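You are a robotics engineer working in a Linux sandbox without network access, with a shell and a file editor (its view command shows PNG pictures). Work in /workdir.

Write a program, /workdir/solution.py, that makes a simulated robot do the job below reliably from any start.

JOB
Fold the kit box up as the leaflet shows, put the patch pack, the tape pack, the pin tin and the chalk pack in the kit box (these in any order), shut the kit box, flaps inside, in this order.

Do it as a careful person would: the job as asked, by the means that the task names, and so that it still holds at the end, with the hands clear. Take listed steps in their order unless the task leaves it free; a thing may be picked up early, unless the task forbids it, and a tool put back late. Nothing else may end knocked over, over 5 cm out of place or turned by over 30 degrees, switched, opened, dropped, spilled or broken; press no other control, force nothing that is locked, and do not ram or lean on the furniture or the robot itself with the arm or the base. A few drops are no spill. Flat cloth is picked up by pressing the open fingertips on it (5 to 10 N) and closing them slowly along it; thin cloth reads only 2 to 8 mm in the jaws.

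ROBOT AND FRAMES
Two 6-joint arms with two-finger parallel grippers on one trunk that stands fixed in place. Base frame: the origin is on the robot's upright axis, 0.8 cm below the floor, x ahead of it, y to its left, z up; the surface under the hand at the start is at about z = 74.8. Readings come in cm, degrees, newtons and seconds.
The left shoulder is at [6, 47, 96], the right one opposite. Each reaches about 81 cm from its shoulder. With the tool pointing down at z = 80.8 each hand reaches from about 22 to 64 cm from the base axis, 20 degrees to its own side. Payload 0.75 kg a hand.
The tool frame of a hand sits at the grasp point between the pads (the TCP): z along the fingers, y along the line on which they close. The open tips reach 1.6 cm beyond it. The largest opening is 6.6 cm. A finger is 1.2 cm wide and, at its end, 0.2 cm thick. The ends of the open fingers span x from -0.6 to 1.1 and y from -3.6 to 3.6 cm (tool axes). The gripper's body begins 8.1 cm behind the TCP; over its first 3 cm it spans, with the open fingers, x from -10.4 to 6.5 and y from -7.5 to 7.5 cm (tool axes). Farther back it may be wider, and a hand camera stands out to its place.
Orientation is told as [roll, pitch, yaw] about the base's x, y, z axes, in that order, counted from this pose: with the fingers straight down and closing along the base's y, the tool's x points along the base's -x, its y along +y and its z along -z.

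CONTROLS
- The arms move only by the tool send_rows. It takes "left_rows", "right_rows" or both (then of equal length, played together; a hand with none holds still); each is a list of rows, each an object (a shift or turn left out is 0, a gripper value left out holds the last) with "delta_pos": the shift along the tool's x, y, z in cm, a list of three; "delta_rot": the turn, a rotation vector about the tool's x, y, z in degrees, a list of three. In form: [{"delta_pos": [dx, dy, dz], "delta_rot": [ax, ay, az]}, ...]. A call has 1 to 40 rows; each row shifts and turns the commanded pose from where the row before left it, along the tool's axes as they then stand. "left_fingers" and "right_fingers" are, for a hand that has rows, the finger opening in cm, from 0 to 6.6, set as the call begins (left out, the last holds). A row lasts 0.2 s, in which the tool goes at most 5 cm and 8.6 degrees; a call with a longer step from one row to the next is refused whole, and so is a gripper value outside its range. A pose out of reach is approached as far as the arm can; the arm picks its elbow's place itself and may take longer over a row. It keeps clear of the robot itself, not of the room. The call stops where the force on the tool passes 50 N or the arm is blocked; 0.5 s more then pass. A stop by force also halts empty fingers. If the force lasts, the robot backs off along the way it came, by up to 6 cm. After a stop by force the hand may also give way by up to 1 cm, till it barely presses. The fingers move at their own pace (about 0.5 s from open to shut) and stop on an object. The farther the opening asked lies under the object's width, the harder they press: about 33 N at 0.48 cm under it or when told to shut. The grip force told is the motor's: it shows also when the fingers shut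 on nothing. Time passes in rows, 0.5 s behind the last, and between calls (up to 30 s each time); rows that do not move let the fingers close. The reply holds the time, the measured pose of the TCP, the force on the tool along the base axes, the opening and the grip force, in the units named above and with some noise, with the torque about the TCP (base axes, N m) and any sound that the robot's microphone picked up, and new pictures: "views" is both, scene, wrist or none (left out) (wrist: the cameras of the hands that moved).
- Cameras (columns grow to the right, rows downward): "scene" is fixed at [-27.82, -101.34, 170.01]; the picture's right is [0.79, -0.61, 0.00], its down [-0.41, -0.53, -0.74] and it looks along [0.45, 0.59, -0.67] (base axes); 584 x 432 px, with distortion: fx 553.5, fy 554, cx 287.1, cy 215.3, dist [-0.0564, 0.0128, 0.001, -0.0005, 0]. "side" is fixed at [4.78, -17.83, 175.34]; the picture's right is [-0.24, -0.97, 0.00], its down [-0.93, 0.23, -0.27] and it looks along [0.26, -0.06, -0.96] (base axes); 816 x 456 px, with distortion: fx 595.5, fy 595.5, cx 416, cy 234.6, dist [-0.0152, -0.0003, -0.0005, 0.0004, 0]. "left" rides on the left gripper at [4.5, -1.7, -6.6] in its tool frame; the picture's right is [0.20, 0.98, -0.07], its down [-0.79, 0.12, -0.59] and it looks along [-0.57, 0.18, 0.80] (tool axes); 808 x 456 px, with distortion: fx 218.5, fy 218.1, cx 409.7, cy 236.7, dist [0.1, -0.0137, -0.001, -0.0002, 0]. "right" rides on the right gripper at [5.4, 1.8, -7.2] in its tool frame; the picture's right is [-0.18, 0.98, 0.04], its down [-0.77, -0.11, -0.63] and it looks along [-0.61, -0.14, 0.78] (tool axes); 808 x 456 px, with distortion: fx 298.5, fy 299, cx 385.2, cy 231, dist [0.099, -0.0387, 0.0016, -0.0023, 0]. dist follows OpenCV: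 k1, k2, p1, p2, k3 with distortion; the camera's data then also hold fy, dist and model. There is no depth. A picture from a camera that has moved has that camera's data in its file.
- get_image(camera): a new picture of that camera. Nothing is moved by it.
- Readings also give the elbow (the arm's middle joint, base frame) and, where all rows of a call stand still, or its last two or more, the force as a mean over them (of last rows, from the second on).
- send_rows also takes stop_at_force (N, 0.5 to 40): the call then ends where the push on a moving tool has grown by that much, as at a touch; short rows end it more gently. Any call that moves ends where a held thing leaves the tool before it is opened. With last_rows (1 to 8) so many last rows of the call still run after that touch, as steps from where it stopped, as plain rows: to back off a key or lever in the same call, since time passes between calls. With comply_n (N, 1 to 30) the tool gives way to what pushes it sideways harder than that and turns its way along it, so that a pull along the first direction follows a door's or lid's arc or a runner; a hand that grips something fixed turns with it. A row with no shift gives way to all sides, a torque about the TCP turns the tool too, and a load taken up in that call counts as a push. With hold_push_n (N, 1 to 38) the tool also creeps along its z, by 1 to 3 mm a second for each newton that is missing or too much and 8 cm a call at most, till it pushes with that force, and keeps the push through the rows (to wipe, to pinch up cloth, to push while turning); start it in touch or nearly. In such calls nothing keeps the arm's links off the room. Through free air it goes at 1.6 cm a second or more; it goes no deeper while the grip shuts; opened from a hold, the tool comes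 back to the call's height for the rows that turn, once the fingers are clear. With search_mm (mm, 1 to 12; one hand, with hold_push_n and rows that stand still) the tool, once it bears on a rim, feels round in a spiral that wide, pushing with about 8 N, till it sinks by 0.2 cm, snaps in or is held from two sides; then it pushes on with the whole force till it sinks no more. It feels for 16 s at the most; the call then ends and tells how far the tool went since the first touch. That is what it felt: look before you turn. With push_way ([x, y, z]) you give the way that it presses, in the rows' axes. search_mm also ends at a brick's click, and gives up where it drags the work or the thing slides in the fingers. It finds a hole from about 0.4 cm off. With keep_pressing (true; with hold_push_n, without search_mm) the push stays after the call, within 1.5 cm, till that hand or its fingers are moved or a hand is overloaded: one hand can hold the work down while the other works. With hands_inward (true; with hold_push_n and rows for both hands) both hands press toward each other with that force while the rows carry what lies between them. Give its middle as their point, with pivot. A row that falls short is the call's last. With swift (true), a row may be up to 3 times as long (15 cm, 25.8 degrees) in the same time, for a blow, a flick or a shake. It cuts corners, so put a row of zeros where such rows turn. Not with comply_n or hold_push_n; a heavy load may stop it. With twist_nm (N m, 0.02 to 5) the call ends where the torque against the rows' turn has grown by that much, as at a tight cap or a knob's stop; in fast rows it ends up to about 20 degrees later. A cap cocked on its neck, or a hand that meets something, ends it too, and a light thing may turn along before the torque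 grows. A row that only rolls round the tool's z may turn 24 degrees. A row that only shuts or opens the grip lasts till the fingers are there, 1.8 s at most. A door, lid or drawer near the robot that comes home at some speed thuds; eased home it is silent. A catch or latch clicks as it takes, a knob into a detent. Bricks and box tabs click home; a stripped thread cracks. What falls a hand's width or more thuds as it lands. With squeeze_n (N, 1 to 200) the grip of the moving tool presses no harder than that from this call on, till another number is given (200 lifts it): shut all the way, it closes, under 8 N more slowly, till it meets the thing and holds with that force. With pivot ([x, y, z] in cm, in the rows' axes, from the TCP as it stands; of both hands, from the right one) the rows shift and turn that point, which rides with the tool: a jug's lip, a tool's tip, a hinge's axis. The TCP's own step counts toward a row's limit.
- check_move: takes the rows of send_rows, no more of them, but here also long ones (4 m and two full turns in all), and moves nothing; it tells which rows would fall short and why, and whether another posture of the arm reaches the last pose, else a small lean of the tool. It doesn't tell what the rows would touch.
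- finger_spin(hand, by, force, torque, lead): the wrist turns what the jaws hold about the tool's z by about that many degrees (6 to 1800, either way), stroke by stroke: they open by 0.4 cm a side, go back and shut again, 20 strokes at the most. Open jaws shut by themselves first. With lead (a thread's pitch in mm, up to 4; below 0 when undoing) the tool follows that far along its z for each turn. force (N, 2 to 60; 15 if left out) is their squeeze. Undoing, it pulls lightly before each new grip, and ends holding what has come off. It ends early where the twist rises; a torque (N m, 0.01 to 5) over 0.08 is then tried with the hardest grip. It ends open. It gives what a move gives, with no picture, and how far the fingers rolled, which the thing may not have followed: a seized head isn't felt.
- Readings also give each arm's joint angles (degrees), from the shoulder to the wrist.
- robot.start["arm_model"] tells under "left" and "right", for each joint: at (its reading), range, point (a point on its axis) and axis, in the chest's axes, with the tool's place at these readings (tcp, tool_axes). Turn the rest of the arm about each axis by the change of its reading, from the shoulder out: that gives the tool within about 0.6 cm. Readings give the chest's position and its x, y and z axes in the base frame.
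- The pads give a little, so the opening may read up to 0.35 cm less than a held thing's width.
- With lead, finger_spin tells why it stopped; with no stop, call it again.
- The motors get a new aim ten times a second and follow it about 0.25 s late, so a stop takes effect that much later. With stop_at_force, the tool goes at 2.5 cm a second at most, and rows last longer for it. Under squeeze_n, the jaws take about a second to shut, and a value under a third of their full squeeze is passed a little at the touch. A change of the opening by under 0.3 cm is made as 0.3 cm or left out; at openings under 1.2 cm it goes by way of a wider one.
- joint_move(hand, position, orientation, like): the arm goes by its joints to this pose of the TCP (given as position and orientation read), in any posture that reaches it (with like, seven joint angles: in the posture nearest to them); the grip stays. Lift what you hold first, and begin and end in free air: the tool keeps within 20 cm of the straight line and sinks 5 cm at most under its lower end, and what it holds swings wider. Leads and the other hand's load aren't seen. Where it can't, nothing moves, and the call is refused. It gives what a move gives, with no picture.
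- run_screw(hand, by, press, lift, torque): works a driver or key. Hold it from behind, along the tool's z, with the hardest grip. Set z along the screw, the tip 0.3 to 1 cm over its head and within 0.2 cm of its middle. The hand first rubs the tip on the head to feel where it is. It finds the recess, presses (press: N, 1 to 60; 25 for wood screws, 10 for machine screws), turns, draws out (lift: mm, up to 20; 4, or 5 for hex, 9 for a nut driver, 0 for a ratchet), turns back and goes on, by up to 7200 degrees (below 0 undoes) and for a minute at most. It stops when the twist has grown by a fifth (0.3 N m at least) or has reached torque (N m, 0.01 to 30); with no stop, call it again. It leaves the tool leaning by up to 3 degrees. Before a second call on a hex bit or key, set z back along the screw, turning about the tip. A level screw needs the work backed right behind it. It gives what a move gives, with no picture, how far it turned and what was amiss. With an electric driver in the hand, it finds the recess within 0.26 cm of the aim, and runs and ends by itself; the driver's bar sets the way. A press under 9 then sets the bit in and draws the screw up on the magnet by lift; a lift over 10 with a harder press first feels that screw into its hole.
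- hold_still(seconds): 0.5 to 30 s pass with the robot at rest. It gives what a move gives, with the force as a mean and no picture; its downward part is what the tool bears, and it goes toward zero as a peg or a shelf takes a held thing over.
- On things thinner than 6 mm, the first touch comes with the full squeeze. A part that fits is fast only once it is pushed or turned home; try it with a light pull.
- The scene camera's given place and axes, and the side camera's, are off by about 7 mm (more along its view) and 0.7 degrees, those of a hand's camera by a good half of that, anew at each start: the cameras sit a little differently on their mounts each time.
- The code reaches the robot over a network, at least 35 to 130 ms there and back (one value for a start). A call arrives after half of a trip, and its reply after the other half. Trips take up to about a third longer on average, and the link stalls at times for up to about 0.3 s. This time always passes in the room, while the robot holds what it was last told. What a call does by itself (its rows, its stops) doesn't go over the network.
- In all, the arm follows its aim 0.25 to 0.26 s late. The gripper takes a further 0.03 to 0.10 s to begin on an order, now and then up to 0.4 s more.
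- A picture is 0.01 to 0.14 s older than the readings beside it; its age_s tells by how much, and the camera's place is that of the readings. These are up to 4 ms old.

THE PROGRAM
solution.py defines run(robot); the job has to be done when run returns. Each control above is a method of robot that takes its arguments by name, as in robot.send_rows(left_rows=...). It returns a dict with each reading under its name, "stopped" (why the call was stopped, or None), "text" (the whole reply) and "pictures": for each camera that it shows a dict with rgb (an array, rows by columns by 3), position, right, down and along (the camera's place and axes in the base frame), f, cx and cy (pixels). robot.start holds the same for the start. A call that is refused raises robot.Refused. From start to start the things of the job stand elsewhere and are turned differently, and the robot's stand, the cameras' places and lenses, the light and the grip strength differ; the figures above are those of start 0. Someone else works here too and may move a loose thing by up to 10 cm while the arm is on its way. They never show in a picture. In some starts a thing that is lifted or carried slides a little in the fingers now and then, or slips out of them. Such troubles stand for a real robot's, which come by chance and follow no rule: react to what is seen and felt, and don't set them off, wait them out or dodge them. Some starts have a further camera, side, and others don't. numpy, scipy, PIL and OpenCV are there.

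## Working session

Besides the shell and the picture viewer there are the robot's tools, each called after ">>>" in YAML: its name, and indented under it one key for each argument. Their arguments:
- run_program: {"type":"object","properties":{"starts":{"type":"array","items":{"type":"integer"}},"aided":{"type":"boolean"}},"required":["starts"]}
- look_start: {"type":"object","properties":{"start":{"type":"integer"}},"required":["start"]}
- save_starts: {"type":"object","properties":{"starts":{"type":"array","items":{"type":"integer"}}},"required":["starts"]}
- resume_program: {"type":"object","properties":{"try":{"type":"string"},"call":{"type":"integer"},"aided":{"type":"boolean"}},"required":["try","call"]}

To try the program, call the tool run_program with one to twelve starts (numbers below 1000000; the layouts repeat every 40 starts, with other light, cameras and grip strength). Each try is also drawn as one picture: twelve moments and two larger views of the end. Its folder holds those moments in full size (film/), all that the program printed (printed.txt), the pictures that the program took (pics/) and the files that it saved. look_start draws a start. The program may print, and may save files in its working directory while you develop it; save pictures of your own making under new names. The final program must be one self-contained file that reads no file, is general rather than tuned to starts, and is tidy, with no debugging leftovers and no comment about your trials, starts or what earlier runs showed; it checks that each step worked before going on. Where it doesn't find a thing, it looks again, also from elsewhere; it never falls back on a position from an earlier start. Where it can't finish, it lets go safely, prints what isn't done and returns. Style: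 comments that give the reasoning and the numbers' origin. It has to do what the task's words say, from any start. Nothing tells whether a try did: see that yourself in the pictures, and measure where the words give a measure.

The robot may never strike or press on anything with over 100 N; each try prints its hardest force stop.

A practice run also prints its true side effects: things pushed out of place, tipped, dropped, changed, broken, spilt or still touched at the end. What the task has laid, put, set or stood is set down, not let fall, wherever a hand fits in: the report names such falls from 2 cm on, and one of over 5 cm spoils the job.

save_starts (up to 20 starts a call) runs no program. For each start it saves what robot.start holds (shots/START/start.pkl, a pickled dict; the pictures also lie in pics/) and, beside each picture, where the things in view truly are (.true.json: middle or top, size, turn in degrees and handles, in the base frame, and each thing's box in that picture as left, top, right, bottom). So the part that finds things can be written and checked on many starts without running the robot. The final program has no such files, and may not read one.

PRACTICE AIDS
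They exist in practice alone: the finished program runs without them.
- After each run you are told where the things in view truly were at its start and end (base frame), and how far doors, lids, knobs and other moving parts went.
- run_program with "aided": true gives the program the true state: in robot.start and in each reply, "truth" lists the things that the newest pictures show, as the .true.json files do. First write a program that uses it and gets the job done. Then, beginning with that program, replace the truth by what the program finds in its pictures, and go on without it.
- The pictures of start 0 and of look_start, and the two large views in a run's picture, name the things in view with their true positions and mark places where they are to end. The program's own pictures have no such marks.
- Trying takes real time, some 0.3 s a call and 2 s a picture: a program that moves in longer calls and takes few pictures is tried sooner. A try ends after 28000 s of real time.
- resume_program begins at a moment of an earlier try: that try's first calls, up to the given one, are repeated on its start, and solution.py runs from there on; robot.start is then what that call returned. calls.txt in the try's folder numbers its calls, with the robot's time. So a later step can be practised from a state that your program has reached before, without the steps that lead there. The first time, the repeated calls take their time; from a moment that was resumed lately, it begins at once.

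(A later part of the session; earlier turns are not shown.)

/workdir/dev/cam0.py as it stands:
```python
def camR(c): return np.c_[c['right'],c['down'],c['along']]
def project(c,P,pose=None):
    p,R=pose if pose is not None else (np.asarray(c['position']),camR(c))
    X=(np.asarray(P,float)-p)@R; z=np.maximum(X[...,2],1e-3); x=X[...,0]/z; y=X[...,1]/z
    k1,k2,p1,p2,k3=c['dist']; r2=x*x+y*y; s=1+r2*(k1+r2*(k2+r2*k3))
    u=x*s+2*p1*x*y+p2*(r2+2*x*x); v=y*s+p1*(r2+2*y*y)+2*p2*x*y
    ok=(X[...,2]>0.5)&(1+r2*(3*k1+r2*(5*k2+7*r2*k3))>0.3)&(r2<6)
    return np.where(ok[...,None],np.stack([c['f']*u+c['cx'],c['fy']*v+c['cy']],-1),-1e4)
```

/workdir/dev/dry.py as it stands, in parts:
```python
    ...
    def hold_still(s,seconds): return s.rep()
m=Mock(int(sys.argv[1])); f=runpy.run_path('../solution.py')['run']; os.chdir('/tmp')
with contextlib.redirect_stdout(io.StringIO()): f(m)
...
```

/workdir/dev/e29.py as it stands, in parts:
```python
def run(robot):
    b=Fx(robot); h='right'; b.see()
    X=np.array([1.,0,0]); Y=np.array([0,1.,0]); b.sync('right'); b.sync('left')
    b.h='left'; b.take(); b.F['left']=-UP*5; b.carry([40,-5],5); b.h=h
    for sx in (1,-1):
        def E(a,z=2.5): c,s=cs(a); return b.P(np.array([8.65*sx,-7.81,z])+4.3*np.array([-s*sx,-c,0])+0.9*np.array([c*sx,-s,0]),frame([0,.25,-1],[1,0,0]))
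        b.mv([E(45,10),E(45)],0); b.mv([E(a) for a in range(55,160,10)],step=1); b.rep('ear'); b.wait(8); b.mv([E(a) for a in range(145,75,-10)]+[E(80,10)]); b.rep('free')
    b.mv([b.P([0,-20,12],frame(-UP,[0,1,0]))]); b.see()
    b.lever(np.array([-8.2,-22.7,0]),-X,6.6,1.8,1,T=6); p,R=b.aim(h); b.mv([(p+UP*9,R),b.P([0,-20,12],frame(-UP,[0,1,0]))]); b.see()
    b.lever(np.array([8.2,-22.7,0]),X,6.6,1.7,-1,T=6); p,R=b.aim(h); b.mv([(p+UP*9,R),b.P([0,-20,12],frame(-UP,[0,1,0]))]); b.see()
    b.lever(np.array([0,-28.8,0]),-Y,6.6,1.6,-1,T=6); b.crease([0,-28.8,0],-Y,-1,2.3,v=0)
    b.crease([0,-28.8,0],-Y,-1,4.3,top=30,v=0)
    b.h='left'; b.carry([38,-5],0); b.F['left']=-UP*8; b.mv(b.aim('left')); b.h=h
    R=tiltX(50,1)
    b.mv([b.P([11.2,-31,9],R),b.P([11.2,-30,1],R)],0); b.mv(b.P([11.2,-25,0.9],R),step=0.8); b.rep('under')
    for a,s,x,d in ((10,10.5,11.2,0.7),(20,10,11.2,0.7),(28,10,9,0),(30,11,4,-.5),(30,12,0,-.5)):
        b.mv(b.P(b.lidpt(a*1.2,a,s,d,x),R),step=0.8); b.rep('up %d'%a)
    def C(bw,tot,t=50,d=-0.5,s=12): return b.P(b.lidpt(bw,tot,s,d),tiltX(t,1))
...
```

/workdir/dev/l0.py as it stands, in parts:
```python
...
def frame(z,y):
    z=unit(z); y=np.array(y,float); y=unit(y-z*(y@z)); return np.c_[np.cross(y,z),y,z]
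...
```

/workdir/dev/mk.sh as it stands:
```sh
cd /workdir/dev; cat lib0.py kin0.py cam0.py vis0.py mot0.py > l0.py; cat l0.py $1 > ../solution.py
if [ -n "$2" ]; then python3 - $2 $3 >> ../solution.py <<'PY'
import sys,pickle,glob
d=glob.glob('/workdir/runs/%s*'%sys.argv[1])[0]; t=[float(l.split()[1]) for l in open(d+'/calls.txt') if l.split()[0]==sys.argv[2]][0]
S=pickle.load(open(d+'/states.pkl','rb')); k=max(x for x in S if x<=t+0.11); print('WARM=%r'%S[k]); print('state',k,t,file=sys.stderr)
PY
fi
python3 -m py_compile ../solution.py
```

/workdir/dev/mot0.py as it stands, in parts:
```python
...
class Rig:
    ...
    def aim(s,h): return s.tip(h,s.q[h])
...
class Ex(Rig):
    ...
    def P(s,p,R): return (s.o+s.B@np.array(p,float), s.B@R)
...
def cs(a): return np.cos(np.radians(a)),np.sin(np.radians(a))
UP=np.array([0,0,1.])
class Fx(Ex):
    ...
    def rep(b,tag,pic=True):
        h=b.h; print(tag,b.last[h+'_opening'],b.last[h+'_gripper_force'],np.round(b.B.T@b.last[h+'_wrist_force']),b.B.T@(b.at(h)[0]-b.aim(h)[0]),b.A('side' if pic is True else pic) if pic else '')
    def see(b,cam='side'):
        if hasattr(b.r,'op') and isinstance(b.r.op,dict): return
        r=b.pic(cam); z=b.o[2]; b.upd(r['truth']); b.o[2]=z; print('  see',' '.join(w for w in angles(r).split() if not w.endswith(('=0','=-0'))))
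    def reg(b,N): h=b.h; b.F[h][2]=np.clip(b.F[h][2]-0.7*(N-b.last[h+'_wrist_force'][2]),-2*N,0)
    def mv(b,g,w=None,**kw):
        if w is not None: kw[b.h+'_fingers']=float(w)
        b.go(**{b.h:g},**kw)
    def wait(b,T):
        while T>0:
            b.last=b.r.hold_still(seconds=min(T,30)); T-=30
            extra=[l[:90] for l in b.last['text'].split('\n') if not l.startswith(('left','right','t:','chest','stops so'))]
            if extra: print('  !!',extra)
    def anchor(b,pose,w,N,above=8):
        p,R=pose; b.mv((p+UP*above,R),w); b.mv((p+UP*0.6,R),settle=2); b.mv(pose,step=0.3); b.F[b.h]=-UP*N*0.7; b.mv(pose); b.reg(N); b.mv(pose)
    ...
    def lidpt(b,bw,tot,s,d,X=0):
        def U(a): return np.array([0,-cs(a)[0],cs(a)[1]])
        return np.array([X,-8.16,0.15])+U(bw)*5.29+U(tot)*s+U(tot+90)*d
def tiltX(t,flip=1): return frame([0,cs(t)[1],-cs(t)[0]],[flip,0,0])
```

```bash
cd /workdir; cat dev/mont.py; python3 - <<'E'
import cv2,numpy as np
ims=[cv2.resize(cv2.imread('runs/037_start21/pics/%d_side.png'%k)[190:390,330:630],None,fx=2,fy=2,interpolation=cv2.INTER_CUBIC) for k in (546,550,552,555,559,563)]
cv2.imwrite('pics/m.png',np.vstack([np.hstack(ims[:3]),np.hstack(ims[3:])]))
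E
```

```text
import sys,glob
from PIL import Image, ImageDraw
def mont(files,out,cols=2,w=800):
    ims=[Image.open(f).convert('RGB') for f in files]
    h=int(w*ims[0].size[1]/ims[0].size[0])
    M=Image.new('RGB',(w*cols,h*((len(ims)+cols-1)//cols)))
    for j,(im,f) in enumerate(zip(ims,files)):
        s=min(w/im.size[0],h/im.size[1]); im=im.resize((int(im.size[0]*s),int(im.size[1]*s)),Image.LANCZOS)
        ImageDraw.Draw(im).text((3,3),f.split('/')[-1],fill=(255,255,0))
        M.paste(im,((j%cols)*w,(j//cols)*h))
    M.save(out)
if __name__=='__main__':
    mont(sys.argv[3:],'/workdir/pics/m.png',int(sys.argv[1]),int(sys.argv[2]))
```

View /workdir/pics/m.png

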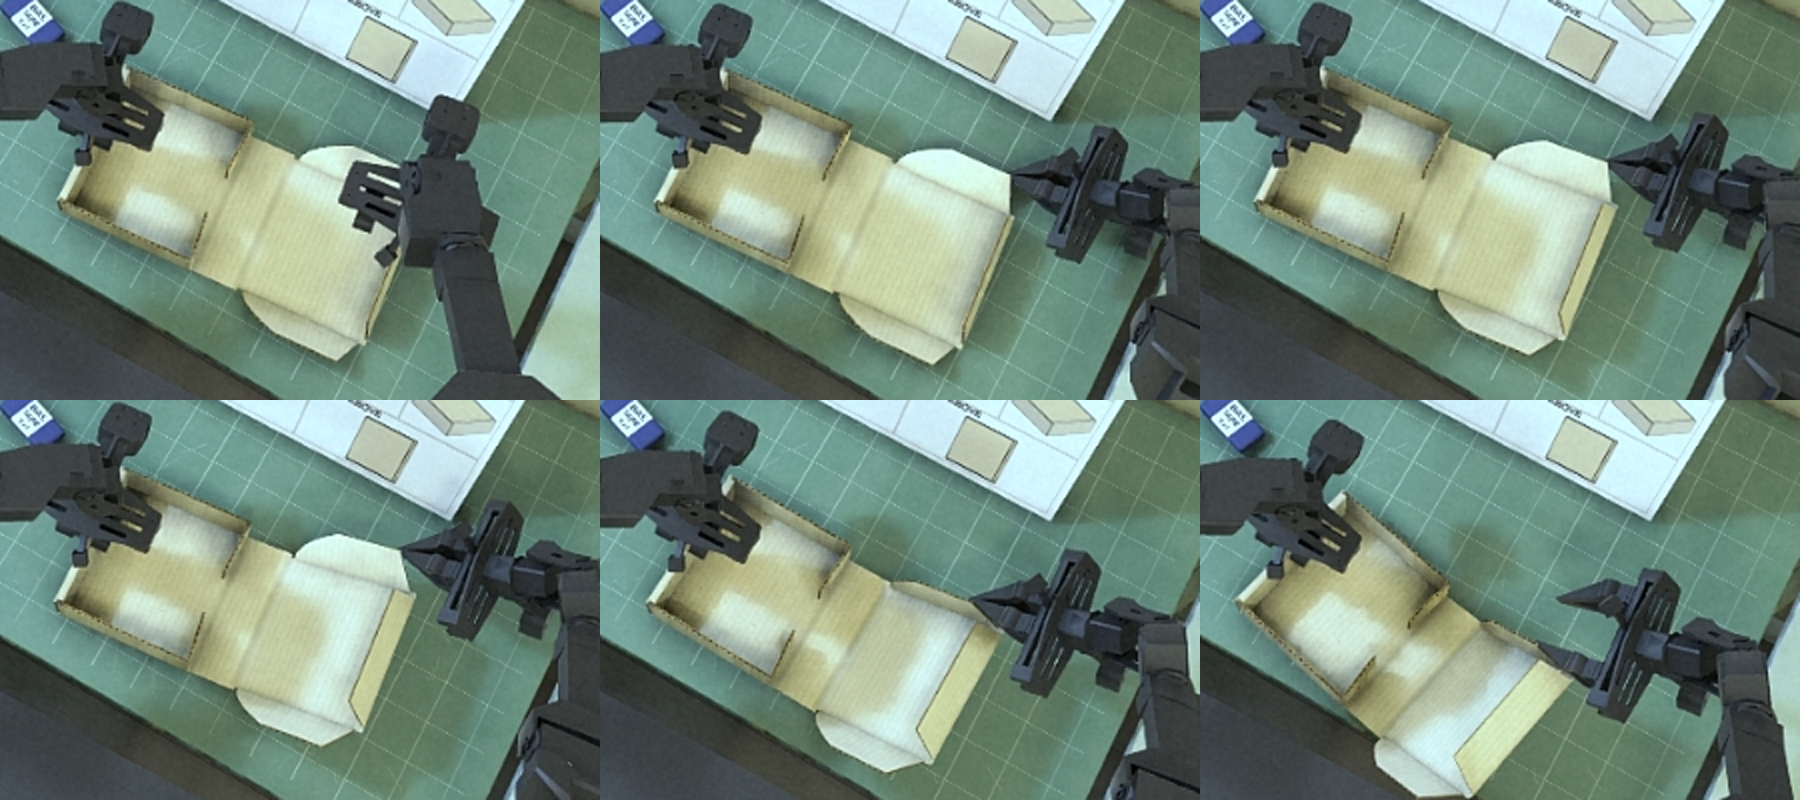

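```bash
cd /workdir/dev
cat >> mot0.py <<'E'
def crease2(b,hinge,out,flip,d,top,N=22,sq=14):
    h=b.h; hinge=np.array(hinge,float); out=np.array(out,float); al=np.cross(UP,out)
    def U(a): return out*cs(a)[0]+UP*cs(a)[1]
    def Q(phi,w,z=0.25): return b.P(hinge-out*d+UP*z+U(phi)*w/2,frame(np.cross(al,U(phi)),flip*U(phi)))
    b.anchor(Q(0,6.6),6.6,N,9); w1=d*cs(top)[0]+0.15
    for t in (0.2,0.4,0.6,0.8,1):
        w=6.6+(w1-6.6)*t; b.reg(N); b.mv(Q(top*min(1,2*t-0.4),w+0.1),w,squeeze_n=sq,turn=3)
    b.wait(8); b.rep('held')
    for f,w in ((top,3.5),(top,5),(5,5)): b.reg(N); b.mv(Q(f,w),w)
    b.F[h]*=0; b.mv([Q(5,5,0.4),Q(0,5,9)]); b.see()
E
python3 - <<'E'
s=open('e29.py').read().split('\n')
i=[k for k,l in enumerate(s) if 'def C(' in l][0]
head='''def run(robot):
    b=Fx(robot); h='right'; b.see()
    X=np.array([1.,0,0]); Y=np.array([0,1.,0]); M=b.P([0,-20,12],frame(-UP,[0,1,0]))
    crease2(b,[-8.2,-22.7,0],-X,1,2.5,17); b.mv(M); crease2(b,[8.2,-22.7,0],X,-1,2.5,17)
    b.h='left'; b.F['left']=-UP*8; b.mv(b.aim('left')); b.h=h
    def G(a,x=8.2): return b.P(b.lidpt(a*1.1,a,10,2.3,x),tiltX(42-a,-1))
    p,R=G(0,9.7); b.mv([(p+UP*9,R),(p,R)],3.0,settle=1); b.mv(G(0,9),1.0,squeeze_n=12);  b.mv(G(0),0,squeeze_n=12,still=4); b.rep('grip')
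    for a in (10,20,35,50): b.mv([G(x) for x in (a-5,a)],step=0.8); b.rep('bw %d'%a)
    b.wait(6); b.mv([G(x) for x in (45,40,35,30)]); b.rep('back'); b.mv(G(30,9.5),3.5); p,R=b.aim(h); b.mv((p+UP*12,R)); b.see()
    b.mv([b.P([0,-24,22],frame(-UP,[0,1,0])),b.P([0,-33,22],tiltX(20)),b.P([0,-33,5],tiltX(50)),b.P([0,-24,5],tiltX(50))],5)'''
open('e30.py','w').write('\n'.join([head]+s[i:]))
E
sh mk.sh e30.py 037 485; python3 dry.py 21 2>&1 | tail -12
```

```text
    s.play({h:q[1:]+q[-1:]*still for h,q in Q.items()},**kw)
    ~~~~~~^^^^^^^^^^^^^^^^^^^^^^^^^^^^^^^^^^^^^^^^^^^^^^^^^^
  File "../solution.py", line 177, in play
    s.last=s.r.send_rows(**args)
           ~~~~~~~~~~~~~^^^^^^^^
  File "/workdir/dev/dry.py", line 26, in send_rows
    p,R=s.c[h]; s.set(h,p+R@r['delta_pos'],R@Rot.from_rotvec(np.radians(r['delta_rot'])).as_matrix())
                ~~~~~^^^^^^^^^^^^^^^^^^^^^^^^^^^^^^^^^^^^^^^^^^^^^^^^^^^^^^^^^^^^^^^^^^^^^^^^^^^^^^^^
  File "/workdir/dev/dry.py", line 15, in set
    q=ik(h,p,R,s.q[h]); assert q is not None,'reach'
                               ^^^^^^^^^^^^^
AssertionError: reachstate 867.6 867.7
```

```bash
cd /workdir/dev; python3 - <<'E'
s=open('dry.py').read()
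s=s.replace("f=runpy.run_path('../solution.py')['run'];","G=runpy.run_path('../solution.py'); f=G['run']\nif G['WARM']: W=pickle.loads(G['WARM']); m.c=dict(W['cmd']); m.q=dict(W['q'])\npass;")
open('dry.py','w').write(s)
E
python3 dry.py 21 2>&1 | tail -12
```

```text
LIMIT call 100 right [ 56.1   33.37  86.43   3.11  36.9  175.17]
LIMIT call 102 right [ 56.11  33.92  86.22   3.15  36.56 175.14]
LIMIT call 102 right [ 56.12  34.47  86.     3.18  36.23 175.12]
LIMIT call 102 right [ 56.13  35.02  85.77   3.21  35.91 175.09]
LIMIT call 102 right [ 56.14  35.58  85.53   3.25  35.59 175.07]
LIMIT call 109 right [ 56.15  35.02  85.53   3.09  35.64 175.03]
LIMIT call 109 right [ 56.15  32.92  84.86   2.83  37.59 175.34]
LIMIT call 109 right [ 56.15  30.58  83.7    2.65  41.1  175.56]
LIMIT call 109 right [ 56.15  28.5   82.11   2.51  44.77 175.77]
LIMIT call 109 right [ 56.15  26.69  80.1    2.38  48.59 175.96]
LIMIT call 110 right [ 55.71  22.28  87.9    2.91  45.63 175.13]
dry ok 116 calls 126 s
```

>>> resume_program:
  try: "037_start21"
  call: 485
  aided: true

```text
start 21: the program ran to its end; ended at 1187 s after 133 calls; force stops 0; side effects: none; picture: runs/038_start21/film.png
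truly, at the start (base frame, cm): kit box middle [38.5, -10.6, 73.6], turned 170.0 degrees; patch pack middle [35.7, 28.8, 74.5], turned 119.0 degrees; kit box inside top [38.5, -10.7, 73.7], turned 170.0 degrees; tape pack middle [48.7, 17.7, 74.3], turned -111.0 degrees; pin tin middle [60.0, 18.8, 74.4], turned 78.0 degrees; chalk pack middle [56.2, 28.8, 74.4], turned -41.0 degrees; kit box right side middle [27.4, -8.5, 73.6], turned to -0.0 degrees (shut 90.0, open 0.0); kit box front wall middle [40.5, 0.1, 73.6], turned to -0.0 degrees (shut 90.0, open 0.0); kit box right front ear middle [29.4, 2.0, 73.6], turned to -0.0 degrees (shut 90.0, open 0.0); kit box wall top middle [41.0, 3.0, 73.6], turned to -0.0 degrees (shut 90.0, open 0.0); kit box inner wall middle [41.6, 5.9, 73.6], turned to -0.0 degrees (shut 90.0, open 0.0); kit box back wall middle [36.6, -21.2, 73.6], turned to -0.0 degrees (shut 90.0, open 0.0); kit box right back ear middle [25.5, -19.1, 73.6], turned to 0.0 degrees (shut 90.0, open 0.0); kit box left side middle [49.7, -12.6, 73.6], turned to -0.0 degrees (shut 90.0, open 0.0); side wall middle [50.2, 37.9, 79.5], turned -90.0 degrees; kit box left front ear middle [51.6, -2.0, 73.6], turned to -0.0 degrees (shut 90.0, open 0.0)
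truly, at the end (base frame, cm): kit box middle [35.7, -4.3, 73.6], turned 154.0 degrees; patch pack middle [35.7, 28.8, 74.5], turned 119.0 degrees; kit box inside top [35.6, -4.5, 73.8], turned 154.0 degrees; tape pack middle [48.7, 17.7, 74.3], turned -111.0 degrees; pin tin middle [60.0, 18.8, 74.4], turned 78.0 degrees; chalk pack middle [56.2, 28.8, 74.4], turned -41.0 degrees; kit box lid flap middle [23.4, -29.8, 75.7], turned to 103.3 degrees (shut 90.0, open 0.0); kit box wall top middle [39.1, 2.7, 78.9], turned to 90.7 degrees (shut 90.0, open 0.0); kit box lid middle [26.5, -23.4, 73.6], turned to 0.0 degrees (shut 90.0, open 0.0); kit box right lid wing middle [17.5, -19.4, 74.9], turned to 39.4 degrees (shut 90.0, open 0.0); kit box left lid wing middle [35.3, -28.0, 74.7], turned to 31.6 degrees (shut 90.0, open 0.0); kit box front wall middle [39.2, 3.0, 76.3], turned to 89.5 degrees (shut 90.0, open 0.0); kit box inner wall middle [38.9, 2.4, 76.3], turned to 88.6 degrees (shut 90.0, open 0.0); kit box back wall middle [31.0, -14.1, 73.6], turned to -0.0 degrees (shut 90.0, open 0.0); kit box right back ear middle [27.2, -8.6, 76.3], turned to 96.2 degrees (shut 90.0, open 0.0); kit box left back ear middle [37.5, -13.7, 76.3], turned to 94.6 degrees (shut 90.0, open 0.0)
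truly, parts that move: kit box right side turns from 90 (shut) to 0 (open) degrees: -0 at the start, -0 to 89.8 on the way, 89.6 at the end; kit box front wall turns from 90 (shut) to 0 (open) degrees: -0 at the start, -0 to 90 on the way, 89.5 at the end; kit box right front ear turns from 90 (shut) to 0 (open) degrees: -0 at the start, -0 to -0 on the way, -0 at the end; kit box wall top turns from 90 (shut) to 0 (open) degrees: -0 at the start, -0 to 93.5 on the way, 90.7 at the end; kit box inner wall turns from 90 (shut) to 0 (open) degrees: -0 at the start, -0 to 88.6 on the way, 88.6 at the end; kit box back wall turns from 90 (shut) to 0 (open) degrees: -0 at the start, -0.5 to 0.1 on the way, -0 at the end; kit box right back ear turns from 90 (shut) to 0 (open) degrees: 0 at the start, 0 to 162.1 on the way, 96.2 at the end; kit box left side turns from 90 (shut) to 0 (open) degrees: -0 at the start, -0 to 89.8 on the way, 89.6 at the end
 [-1. -1. -3.] [-0.06 -0.03  0.18] rbe=96
bw 35 0.0 25.7 [-4. -2.  0.] [-0.06  0.04  0.04] 
bw 50 0.0 25.7 [-7. -3. -0.] [-0.11  0.01 -0.04] [39.8,-4.5,73.6] bw=-0
back 0.0 25.6 [ 5.  2. -2.] [0.   0.07 0.17] lf=103
  see box [39.8, -4.5, 73.6] y-175.0 t0 fw=90 iw=88 lbe=95 llw=32 ls=90 lf=103 rbe=96 rs=90 wt=92
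lift (45, 45) 5.0 0.1 [ 1. -0. -3.] [0.04 0.02 0.1 ] rlw=39
lift (64, 90) 5.0 0.1 [-3. -1.  2.] [-0.04 -0.02  0.02] bw=-0 rbe=96
lift (90, 138) 5.0 0.0 [-3. -3.  2.] [ 0.11 -0.14 -0.15] [39.9,-4.5,73.6]
  see box [39.8, -4.5, 73.6] y-175.0 t0 fw=90 iw=88 lbe=95 llw=32 ls=90 lf=103 rlw=39 rs=90 wt=92
  see box [35.7, -4.3, 73.6] y154.0 t0 fw=90 iw=88 lbe=95 llw=32 ls=90 lf=103 rbe=96 rs=90 wt=92
  see box [35.7, -4.3, 73.6] y154.0 t0 lbe=95 llw=32 ls=90 lf=103 rbe=96 rlw=39 rs=90 wt=91
sq (55, 82, 12.5, 1) 0.0 25.6 [ 3. -6. -2.] [-0.01  0.   -0.12] [35.7,-4.3,73.6] y154.0 llw=32 lf=103 wt=91
sq (56, 86, 10.5, 2) 0.0 26.0 [ 4. -4. -2.] [-0.06 -0.   -0.05] iw=89
sq (58, 90, 9, 2.7) 0.0 25.5 [ 5. -5. -1.] [-0.05 -0.05  0.  ] 
sq (62, 95, 7.9, 2.9) 0.0 25.6 [ 4. -5. -2.] [-0.03 -0.12 -0.04] fw=90
sq (75, 110, 7.9, 2.9) 0.0 25.6 [ 5. -4. -2.] [-0.11 -0.06 -0.03] 
sq (88, 125, 7.9, 2.9) 0.0 25.8 [ 3. -4. -1.] [ 0.04 -0.03  0.  ] 
sq (90, 135, 7.9, 2.9) 0.0 25.4 [-1. -1.  1.] [-0.06 -0.08 -0.07] 
sq (90, 145, 7.9, 2.9) 0.0 26.2 [ 1. -0.  2.] [-0.08 -0.05 -0.04] 
sq (90, 155, 7.9, 2.9) 0.0 26.2 [-0. -1.  2.] [-0.1   0.01 -0.09] 
  see box [35.7, -4.3, 73.6] y154.0 t0 iw=89 lbe=95 llw=32 ls=90 rbe=96 rlw=39 rs=90 wt=91
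  see box [35.7, -4.3, 73.6] y154.0 t0 iw=89 lbe=95 llw=32 ls=90 rbe=96 rlw=39 rs=90 wt=91
  see box [35.7, -4.3, 73.6] y154.0 t0 fw=90 iw=89 lbe=95 ls=90 rbe=96 rs=90 wt=91
close (88, 160, 20) 4.96 0.1 [-0. -4.  1.] [ 0.07  0.12 -0.15] l=0
close (88, 168, 20) 4.96 0.1 [-1. -4.  1.] [ 0.06  0.09 -0.1 ] rlw=39
close (90, 175, 20) 4.96 0.2 [-0. -5.  2.] [ 0.07  0.12 -0.08] 
close (90, 180, 20) 4.96 0.0 [-1. -4.  1.] [ 0.08  0.15 -0.03] 
close (90, 182, 20) 4.96 0.0 [0. 1. 2.] [0.11 0.37 0.21] 
  see box [35.7, -4.3, 73.6] y154.0 t0 fw=90 iw=89 lbe=95 llw=32 lf=103 rbe=96 rlw=39 wt=91
  see box [35.7, -4.3, 73.6] y154.0 t0 fw=90 iw=89 lbe=95 llw=32 lf=103 rbe=96 rlw=39 wt=91
  see box [35.7, -4.3, 73.6] y154.0 t0 fw=90 iw=89 lbe=95 llw=32 lf=103 rbe=96 rlw=39 wt=91
  see box [35.7, -4.3, 73.6] y154.0 t0 fw=90 iw=89 lbe=95 llw=32 lf=103 rbe=96 rlw=39 wt=91
  see box [35.7, -4.3, 73.6] y154.0 t0 fw=90 iw=89 lbe=95 llw=32 lf=103 rbe=96 rlw=39 wt=91
```

```bash
cd /workdir; head -12 runs/038_start21/printed.txt | cut -c1-190
```

```text
  see box [39.8, -4.4, 73.6] y-175.0 t0 fw=90 iw=88 lbe=95 llw=40 ls=90 lf=103 rlw=39 rs=90 wt=93
held 4.52 12.1 [-12.  -4.  27.] [-0.81 -0.13  0.27] box [40.1,-4.2,73.6] y-174.0 t0 bw=0 fw=90 iw=88 ls=90 l=0 lf=103 rbe=96 rlw=67 rs=90 wt=93
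  see box [40.4, -4.1, 73.6] y-173.0 t0 fw=90 iw=88 lbe=95 ls=90 lf=103 rbe=96 rlw=40 rs=90 wt=93
held 2.96 11.5 [ 9.  1. 17.] [ 0.23 -0.72  0.01] [39.4,-4.4,73.6] y-177.0 lbe=95 llw=62 wt=92
  see box [39.6, -4.4, 73.6] y-176.0 t0 fw=90 iw=88 lbe=95 llw=40 ls=90 lf=103 rbe=96 rs=90 wt=92
grip 0.0 26.1 [ 5.  0. -4.] [ 0.01 -0.02  0.1 ] [39.7,-4.5,73.6] y-175.0 bw=-0 llw=32
bw 10 0.0 25.8 [ 1. -0. -3.] [ 0.1  -0.04  0.16] 
bw 20 0.0 25.2 [-1. -1. -3.] [-0.06 -0.03  0.18] rbe=96
bw 35 0.0 25.7 [-4. -2.  0.] [-0.06  0.04  0.04] 
bw 50 0.0 25.7 [-7. -3. -0.] [-0.11  0.01 -0.04] [39.8,-4.5,73.6] bw=-0
back 0.0 25.6 [ 5.  2. -2.] [0.   0.07 0.17] lf=103
  see box [39.8, -4.5, 73.6] y-175.0 t0 fw=90 iw=88 lbe=95 llw=32 ls=90 lf=103 rbe=96 rs=90 wt=92
```

```bash
cd /workdir/dev; python3 - <<'E'
s=open('mot0.py').read()
i=s.index('def crease2')
s=s[:i]+'''def crease2(b,hinge,out,flip,d,W,a0,a1,N=22,sq=12):
    h=b.h; hinge=np.array(hinge,float); out=np.array(out,float); al=np.cross(UP,out); H=W*cs(a0)[1]-0.1
    def U(a): return out*cs(a)[0]+UP*cs(a)[1]
    def Q(phi,w,z=0.25): return b.P(hinge-out*d+UP*z+U(phi)*w/2,frame(np.cross(al,U(phi)),flip*U(phi)))
    def bar(a): x,y=d+W*cs(a)[0],W*cs(a)[1]; r=np.hypot(x,y); return np.degrees(np.arctan2(y,x)-np.arcsin(H/r))
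    b.anchor(Q(0,6.6),6.6,N,9); b.mv(Q(0,d+W*cs(a0)[0]),0,squeeze_n=sq,still=5); b.rep('squeeze',0)
    for a in np.linspace(a0,a1,7)[1:]:
        b.reg(N); b.mv(Q(bar(a),b.last[h+'_opening']-0.2),turn=2.5); b.rep('bar %d %d'%(a,bar(a)),0)
    b.wait(6); b.rep('held'); w=b.last[h+'_opening']
    for f,w in ((bar(a1),w+1),(bar(a1)/2,5.5),(0,5.5)): b.reg(N); b.mv(Q(f,w),w)
    b.F[h]*=0; b.mv([Q(0,5.5,0.4),Q(0,5.5,9)]); b.see()
'''
open('mot0.py','w').write(s)
s=open('e30.py').read()
s=s.replace("1,2.5,17)","1,2.5,4.4,40,100)").replace("G(0,9.7)","G(0,9.6)").replace("],3.0,settle=1)","],4.0,settle=1)").replace("b.rep('grip')","b.rep('grip'); assert b.last['right_opening']>0.1")
open('e30.py','w').write(s)
E
sh mk.sh e30.py 037 485; python3 dry.py 21 2>&1 | tail -1
```

```text
dry ok 120 calls 135 sstate 867.6 867.7
```

>>> resume_program:
  try: "037_start21"
  call: 485
  aided: true

```text
start 21: the program ran to its end; ended at 1191 s after 137 calls; force stops 1, the hardest at 56 N; side effects: kit box right dust is still touched; picture: runs/039_start21/film.png
truly, at the start (base frame, cm): kit box middle [38.5, -10.6, 73.6], turned 170.0 degrees; patch pack middle [35.7, 28.8, 74.5], turned 119.0 degrees; kit box inside top [38.5, -10.7, 73.7], turned 170.0 degrees; tape pack middle [48.7, 17.7, 74.3], turned -111.0 degrees; pin tin middle [60.0, 18.8, 74.4], turned 78.0 degrees; chalk pack middle [56.2, 28.8, 74.4], turned -41.0 degrees; kit box right side middle [27.4, -8.5, 73.6], turned to -0.0 degrees (shut 90.0, open 0.0); kit box front wall middle [40.5, 0.1, 73.6], turned to -0.0 degrees (shut 90.0, open 0.0); kit box right front ear middle [29.4, 2.0, 73.6], turned to -0.0 degrees (shut 90.0, open 0.0); kit box wall top middle [41.0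, 3.0, 73.6], turned to -0.0 degrees (shut 90.0, open 0.0); kit box inner wall middle [41.6, 5.9, 73.6], turned to -0.0 degrees (shut 90.0, open 0.0); kit box back wall middle [36.6, -21.2, 73.6], turned to -0.0 degrees (shut 90.0, open 0.0); kit box right back ear middle [25.5, -19.1, 73.6], turned to 0.0 degrees (shut 90.0, open 0.0); kit box left side middle [49.7, -12.6, 73.6], turned to -0.0 degrees (shut 90.0, open 0.0); side wall middle [50.2, 37.9, 79.5], turned -90.0 degrees; kit box left front ear middle [51.6, -2.0, 73.6], turned to -0.0 degrees (shut 90.0, open 0.0)
truly, at the end (base frame, cm): kit box middle [36.2, -4.7, 73.6], turned 158.0 degrees; patch pack middle [35.7, 28.8, 74.5], turned 119.0 degrees; kit box inside top [36.1, -4.9, 73.8], turned 158.0 degrees; tape pack middle [48.7, 17.7, 74.3], turned -111.0 degrees; pin tin middle [60.0, 18.8, 74.4], turned 78.0 degrees; chalk pack middle [56.2, 28.8, 74.4], turned -41.0 degrees; kit box lid flap middle [25.6, -30.9, 75.7], turned to 103.3 degrees (shut 90.0, open 0.0); kit box lid middle [28.3, -24.3, 73.6], turned to 0.0 degrees (shut 90.0, open 0.0); kit box right lid wing middle [20.0, -21.4, 75.6], turned to 73.3 degrees (shut 90.0, open 0.0); kit box wall top middle [39.1, 2.6, 78.9], turned to 90.5 degrees (shut 90.0, open 0.0); kit box left lid wing middle [37.3, -28.3, 74.8], turned to 36.8 degrees (shut 90.0, open 0.0); kit box front wall middle [39.2, 2.9, 76.3], turned to 89.5 degrees (shut 90.0, open 0.0); kit box back wall middle [32.1, -14.8, 73.6], turned to -0.0 degrees (shut 90.0, open 0.0); kit box inner wall middle [39.0, 2.2, 76.3], turned to 88.8 degrees (shut 90.0, open 0.0); kit box right back ear middle [28.0, -9.5, 76.3], turned to 96.2 degrees (shut 90.0, open 0.0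); kit box left back ear middle [38.7, -13.9, 76.3], turned to 94.6 degrees (shut 90.0, open 0.0)
truly, parts that move: kit box right side turns from 90 (shut) to 0 (open) degrees: -0 at the start, -0 to 89.7 on the way, 89.6 at the end; kit box front wall turns from 90 (shut) to 0 (open) degrees: -0 at the start, -0 to 90.1 on the way, 89.5 at the end; kit box right front ear turns from 90 (shut) to 0 (open) degrees: -0 at the start, -0 to -0 on the way, -0 at the end; kit box wall top turns from 90 (shut) to 0 (open) degrees: -0 at the start, -0 to 92.7 on the way, 90.5 at the end; kit box inner wall turns from 90 (shut) to 0 (open) degrees: -0 at the start, -0 to 88.8 on the way, 88.8 at the end; kit box back wall turns from 90 (shut) to 0 (open) degrees: -0 at the start, -0.1 to -0 on the way, -0 at the end; kit box right back ear turns from 90 (shut) to 0 (open) degrees: 0 at the start, 0 to 96.3 on the way, 96.2 at the end; kit box left side turns from 90 (shut) to 0 (open) degrees: -0 at the start, -0 to 89.7 on the way, 89.6 at the end
1.] [-0.21  0.27 -0.66] y-176.0 bw=-0 rbe=96
back 0.0 8.0 [ 5.  2. -1.] [-0.11  0.08 -0.5 ] [39.6,-4.3,73.6] l=-0 lf=103
  see box [39.7, -4.3, 73.6] y-175.0 t0 fw=90 iw=88 lbe=95 lfe=90 llw=37 ls=90 rbe=96 rs=90 wt=92
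lift (45, 45) 5.0 0.0 [ 2.  0. -3.] [-0.18  0.18 -0.42] [39.7,-4.3,73.6] y-175.0 rlw=72
lift (64, 90) 5.0 0.1 [-3. -2.  1.] [-0.08  0.18 -0.6 ] bw=0 lbe=95 rbe=96
lift (90, 138) 4.98 0.1 [-4. -6.  4.] [ 0.41 -0.3  -0.18] [40.2,-4.0,73.6] y-174.0 bw=-0 l=0
  see box [39.8, -4.3, 73.6] y-174.0 t0 fw=90 iw=88 lfe=90 llw=37 ls=90 lf=103 rlw=72 rs=90 wt=92
  see box [36.0, -4.8, 73.6] y157.0 t0 fw=90 iw=88 lbe=95 lfe=90 llw=37 ls=90 rbe=96 rs=90 wt=92
  see box [36.1, -4.7, 73.6] y158.0 t0 lbe=95 lfe=90 llw=37 ls=90 lf=103 rbe=96 rlw=74 rs=90
sq (55, 82, 12.5, 1) 0.0 26.4 [ 4. -6. -2.] [-0.06  0.23 -0.48] [36.1,-4.7,73.6] y158.0 llw=37 lf=103 rlw=74
sq (56, 86, 10.5, 2) 0.0 25.6 [ 3. -6. -1.] [-0.04  0.2  -0.43] wt=91
sq (58, 90, 9, 2.7) 0.0 26.0 [ 4. -5. -2.] [-0.    0.15 -0.44] 
sq (62, 95, 7.9, 2.9) 0.0 25.8 [ 3. -5. -1.] [-0.12  0.1  -0.45] iw=89
sq (75, 110, 7.9, 2.9) 0.0 25.6 [ 4. -4. -2.] [ 0.03  0.24 -0.43] fw=90
sq (88, 125, 7.9, 2.9) 0.0 25.5 [ 4. -3. -2.] [ 0.01  0.34 -0.49] 
sq (90, 135, 7.9, 2.9) 0.0 25.8 [ 1. -1.  2.] [-0.06  0.16 -0.44] 
sq (90, 145, 7.9, 2.9) 0.0 25.6 [0. 0. 1.] [-0.13  0.13 -0.41] 
sq (90, 155, 7.9, 2.9) 0.0 25.3 [ 1. -0.  1.] [-0.09  0.27 -0.51] 
  see box [36.1, -4.7, 73.6] y158.0 t0 iw=89 lbe=95 lfe=90 llw=37 ls=90 rbe=96 rs=90 wt=91
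  see box [36.1, -4.7, 73.6] y158.0 t0 iw=89 lbe=95 lfe=90 llw=37 ls=90 rbe=96 rs=90 wt=90
  see box [36.2, -4.7, 73.6] y158.0 t0 fw=90 iw=89 lbe=95 lfe=90 ls=90 rbe=96 rs=90 wt=90
close (88, 160, 20) 5.0 0.0 [-1. -4.  1.] [-0.18  0.04 -0.51] [36.2,-4.7,73.6] l=0 rlw=74 wt=90
close (88, 168, 20) 5.0 0.0 [-1. -4.  0.] [-0.24 -0.01 -0.51] 
close (90, 175, 20) 5.0 0.1 [-1. -4.  1.] [-0.2  -0.02 -0.6 ] rlw=74
close (90, 180, 20) 5.0 0.1 [-2. -5.  1.] [-0.29 -0.01 -0.64] 
close (90, 182, 20) 5.0 0.0 [ 0. -0.  2.] [-0.22  0.24 -0.39] 
  see box [36.2, -4.7, 73.6] y158.0 t0 fw=90 iw=89 lbe=95 llw=37 lf=103 rbe=96 rlw=73 wt=90
  see box [36.2, -4.7, 73.6] y158.0 t0 fw=90 iw=89 lbe=95 llw=37 lf=103 rbe=96 rlw=73 wt=90
  see box [36.2, -4.7, 73.6] y158.0 t0 fw=90 iw=89 lbe=95 llw=37 lf=103 rbe=96 rlw=73 wt=90
  see box [36.2, -4.7, 73.6] y158.0 t0 fw=90 iw=89 lbe=95 llw=37 lf=103 rbe=96 rlw=73 wt=90
  see box [36.2, -4.7, 73.6] y158.0 t0 fw=90 iw=89 lbe=95 llw=37 lf=103 rbe=96 rlw=73 wt=90
```

```bash
cd /workdir; head -28 runs/039_start21/printed.txt | cut -c1-190
```

```text
  see box [39.8, -4.4, 73.6] y-175.0 t0 fw=90 iw=88 lfe=90 llw=40 ls=90 lf=103 rlw=39 rs=90 wt=93
squeeze 5.26 9.2 [-2. -0. 17.] [ 0.14  0.06 -0.06] 
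bar 50 6 5.0 9.1 [-3. -1. 19.] [-0.19  0.06 -0.08] 
bar 60 12 4.73 9.4 [-3. -1. 21.] [-0.17  0.01 -0.09] 
bar 70 17 4.46 9.1 [-3. -1. 22.] [-0.22  0.03 -0.09] 
bar 80 22 4.14 9.9 [-2. -0. 25.] [-0.15  0.03 -0.06] 
bar 90 27 3.55 5.4 [ 1.  1. 17.] [-0.16  0.02 -0.12] 
bar 100 32 1.96 1.8 [ 3.  1. 15.] [ 0.2   0.05 -0.38] 
held 0.25 12.1 [-1.  1. 18.] [-0.31 -0.05 -0.43] box [39.7,-4.4,73.6] y-175.0 t0 bw=-0 fw=90 iw=88 lfe=90 ls=90 l=0 lf=103 rlw=125 rs=90 wt=93
  !! ['stopped in row 2 (right hand): the force on the tool passed its limit at 56 N (the reading']
  see box [40.3, -4.1, 73.6] y-173.0 t0 fw=90 iw=88 lbe=95 lfe=90 ls=90 lf=103 rlw=72 rs=90 wt=92
squeeze 4.85 4.5 [6. 2. 6.] [-0.   -0.22 -0.07] 
bar 50 6 4.1 8.0 [ 8. -1. 13.] [ 0.19 -0.35 -0.14] 
bar 60 12 3.63 8.0 [ 8. -1. 16.] [ 0.28 -0.54 -0.15] 
bar 70 17 3.4 9.5 [12.  1. 21.] [ 0.39 -0.51 -0.13] 
bar 80 22 3.27 9.2 [11.  1. 21.] [ 0.47 -0.54 -0.01] 
bar 90 27 3.15 9.9 [ 9. -1. 21.] [ 0.45 -0.47  0.  ] 
bar 100 32 3.06 10.5 [ 7. -0. 23.] [ 0.36 -0.48 -0.01] 
held 3.04 9.8 [ 7. -1. 23.] [ 0.36 -0.48 -0.01] y-176.0 llw=82 wt=92
  see box [39.7, -4.4, 73.6] y-175.0 t0 fw=90 iw=88 lbe=95 lfe=90 llw=47 ls=90 lf=103 rs=90 wt=92
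grip 1.04 0.7 [ 7. -2.  1.] [ 0.56 -0.69  0.2 ] [38.7,-4.5,73.6] y-180.0 lbe=95 llw=29 l=-0
bw 10 0.0 7.8 [ 2. -0. -2.] [-0.24  0.16 -0.55] [39.4,-4.3,73.6] y-177.0 llw=37
bw 20 0.0 8.8 [ 0.  0. -3.] [-0.25  0.2  -0.52] 
bw 35 0.0 7.9 [-4. -1.  1.] [-0.24  0.12 -0.64] [39.5,-4.3,73.6]
bw 50 0.0 7.7 [-4. -3. -1.] [-0.21  0.27 -0.66] y-176.0 bw=-0 rbe=96
back 0.0 8.0 [ 5.  2. -1.] [-0.11  0.08 -0.5 ] [39.6,-4.3,73.6] l=-0 lf=103
  see box [39.7, -4.3, 73.6] y-175.0 t0 fw=90 iw=88 lbe=95 lfe=90 llw=37 ls=90 rbe=96 rs=90 wt=92
lift (45, 45) 5.0 0.0 [ 2.  0. -3.] [-0.18  0.18 -0.42] [39.7,-4.3,73.6] y-175.0 rlw=72
```

```bash
cd /workdir; grep -l '^cr ' runs/*/printed.txt; grep -h -A1 '^cr ' runs/*/printed.txt | cut -c1-150 | head -24
```

```text
runs/030_start21/printed.txt
cr 0 5.6 5.6 0.1 [-5. -2. 21.] [-0.01 -0.09 -0.1 ] [40.3,-4.6,73.7] rlw=38
cr 12 4.9 5.11 2.5 [-4. -2. 23.] [-0.14 -0.04 -0.08] rlw=58
cr 22 4.3 4.52 2.9 [-4. -1. 26.] [-0.18 -0.05 -0.06] rlw=75
cr 30 3.5 3.74 2.5 [-2. -1. 24.] [-0.21 -0.08 -0.02] rlw=92
cr 38 2.7 2.6 0.0 [-0. -1. 22.] [-0.14 -0.08 -0.12] [40.2,-4.6,73.7] rlw=112
cr 45 1.6 1.41 0.1 [-0. -1. 22.] [-0.24 -0.05 -0.15] rlw=136
cr 45 0.4 0.82 25.3 [-7. -2. 27.] [-0.56 -0.13  0.03] [40.2,-4.7,73.7] rlw=155 wt=77
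cr 45 0.0 0.8 24.4 [-7. -2. 27.] [-0.68 -0.12  0.18] 
held 0.8 24.2 [-5. -2. 28.] [-0.74 -0.15  0.14] 
--
cr 0 5.7 5.64 0.1 [5. 1. 9.] [-0.25 -0.11 -0.14] 
cr 12 4.9 4.86 0.0 [ 5.  3. 16.] [-0.14 -0.07 -0.12] 
cr 22 4.1 3.93 0.0 [ 4.  3. 22.] [-0.2  -0.04 -0.2 ] 
cr 30 2.9 2.87 0.1 [ 2.  1. 21.] [-0.07 -0.04 -0.11] 
cr 38 1.9 1.54 0.1 [-2. -1. 28.] [-0.2   0.08 -0.21] 
cr 35 0.5 0.74 10.6 [-2. -1. 22.] [0.06 0.07 0.02] 
cr 35 0.0 0.76 12.7 [ 7.  1. 25.] [0.18 0.08 0.08] 
cr 35 0.0 0.76 13.7 [ 4.  1. 22.] [0.19 0.05 0.09] 
held 0.74 12.7 [ 3.  0. 22.] [0.19 0.06 0.09] [40.4,-4.6,73.8] y-173.0 bw=-2 llw=170 l=2 rlw=89
--
cr 0 5.7 5.79 0.1 [-1. -2. 19.] [ 0.02  0.04 -0.17] 
cr 12 5.1 5.13 1.4 [-2. -1. 25.] [ 0.02  0.05 -0.17] 
cr 22 4.3 4.33 1.1 [-2. -2. 24.] [ 0.08 -0.12 -0.1 ] 
cr 30 3.3 3.17 0.0 [ 1.  0. 23.] [ 0.04 -0.1  -0.18] 
```

```bash
cd /workdir/dev
python3 - <<'E'
s=open('mot0.py').read()
i=s.index("    b.anchor(Q(0,6.6),6.6,N,9); b.mv(Q(0,d+W")
s=s[:i]+'''    b.anchor(Q(0,6.6),6.6,N,9)
    for f,w in ((0,5.7),(12,5.0),(22,4.4),(30,3.6),(37,2.8)): b.reg(N); b.mv(Q(f,w+0.2),w,squeeze_n=14,turn=3)
    b.wait(6); b.rep('held')
    for f,w in ((30,4),(10,5.5)): b.reg(N); b.mv(Q(f,w),w)
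    b.F[h]*=0; b.mv([Q(10,5.5,0.4),Q(0,5.5,9)]); b.see()
'''
open('mot0.py','w').write(s)
s=open('e30.py').read()
s=s.replace("b.rep('bw %d'%a)","b.rep('bw %d'%a); assert b.last['right_opening']>0.1")
open('e30.py','w').write(s)
E
sh mk.sh e30.py 037 485; python3 dry.py 21 2>&1 | tail -1
```

```text
dry ok 114 calls 128 sstate 867.6 867.7
```

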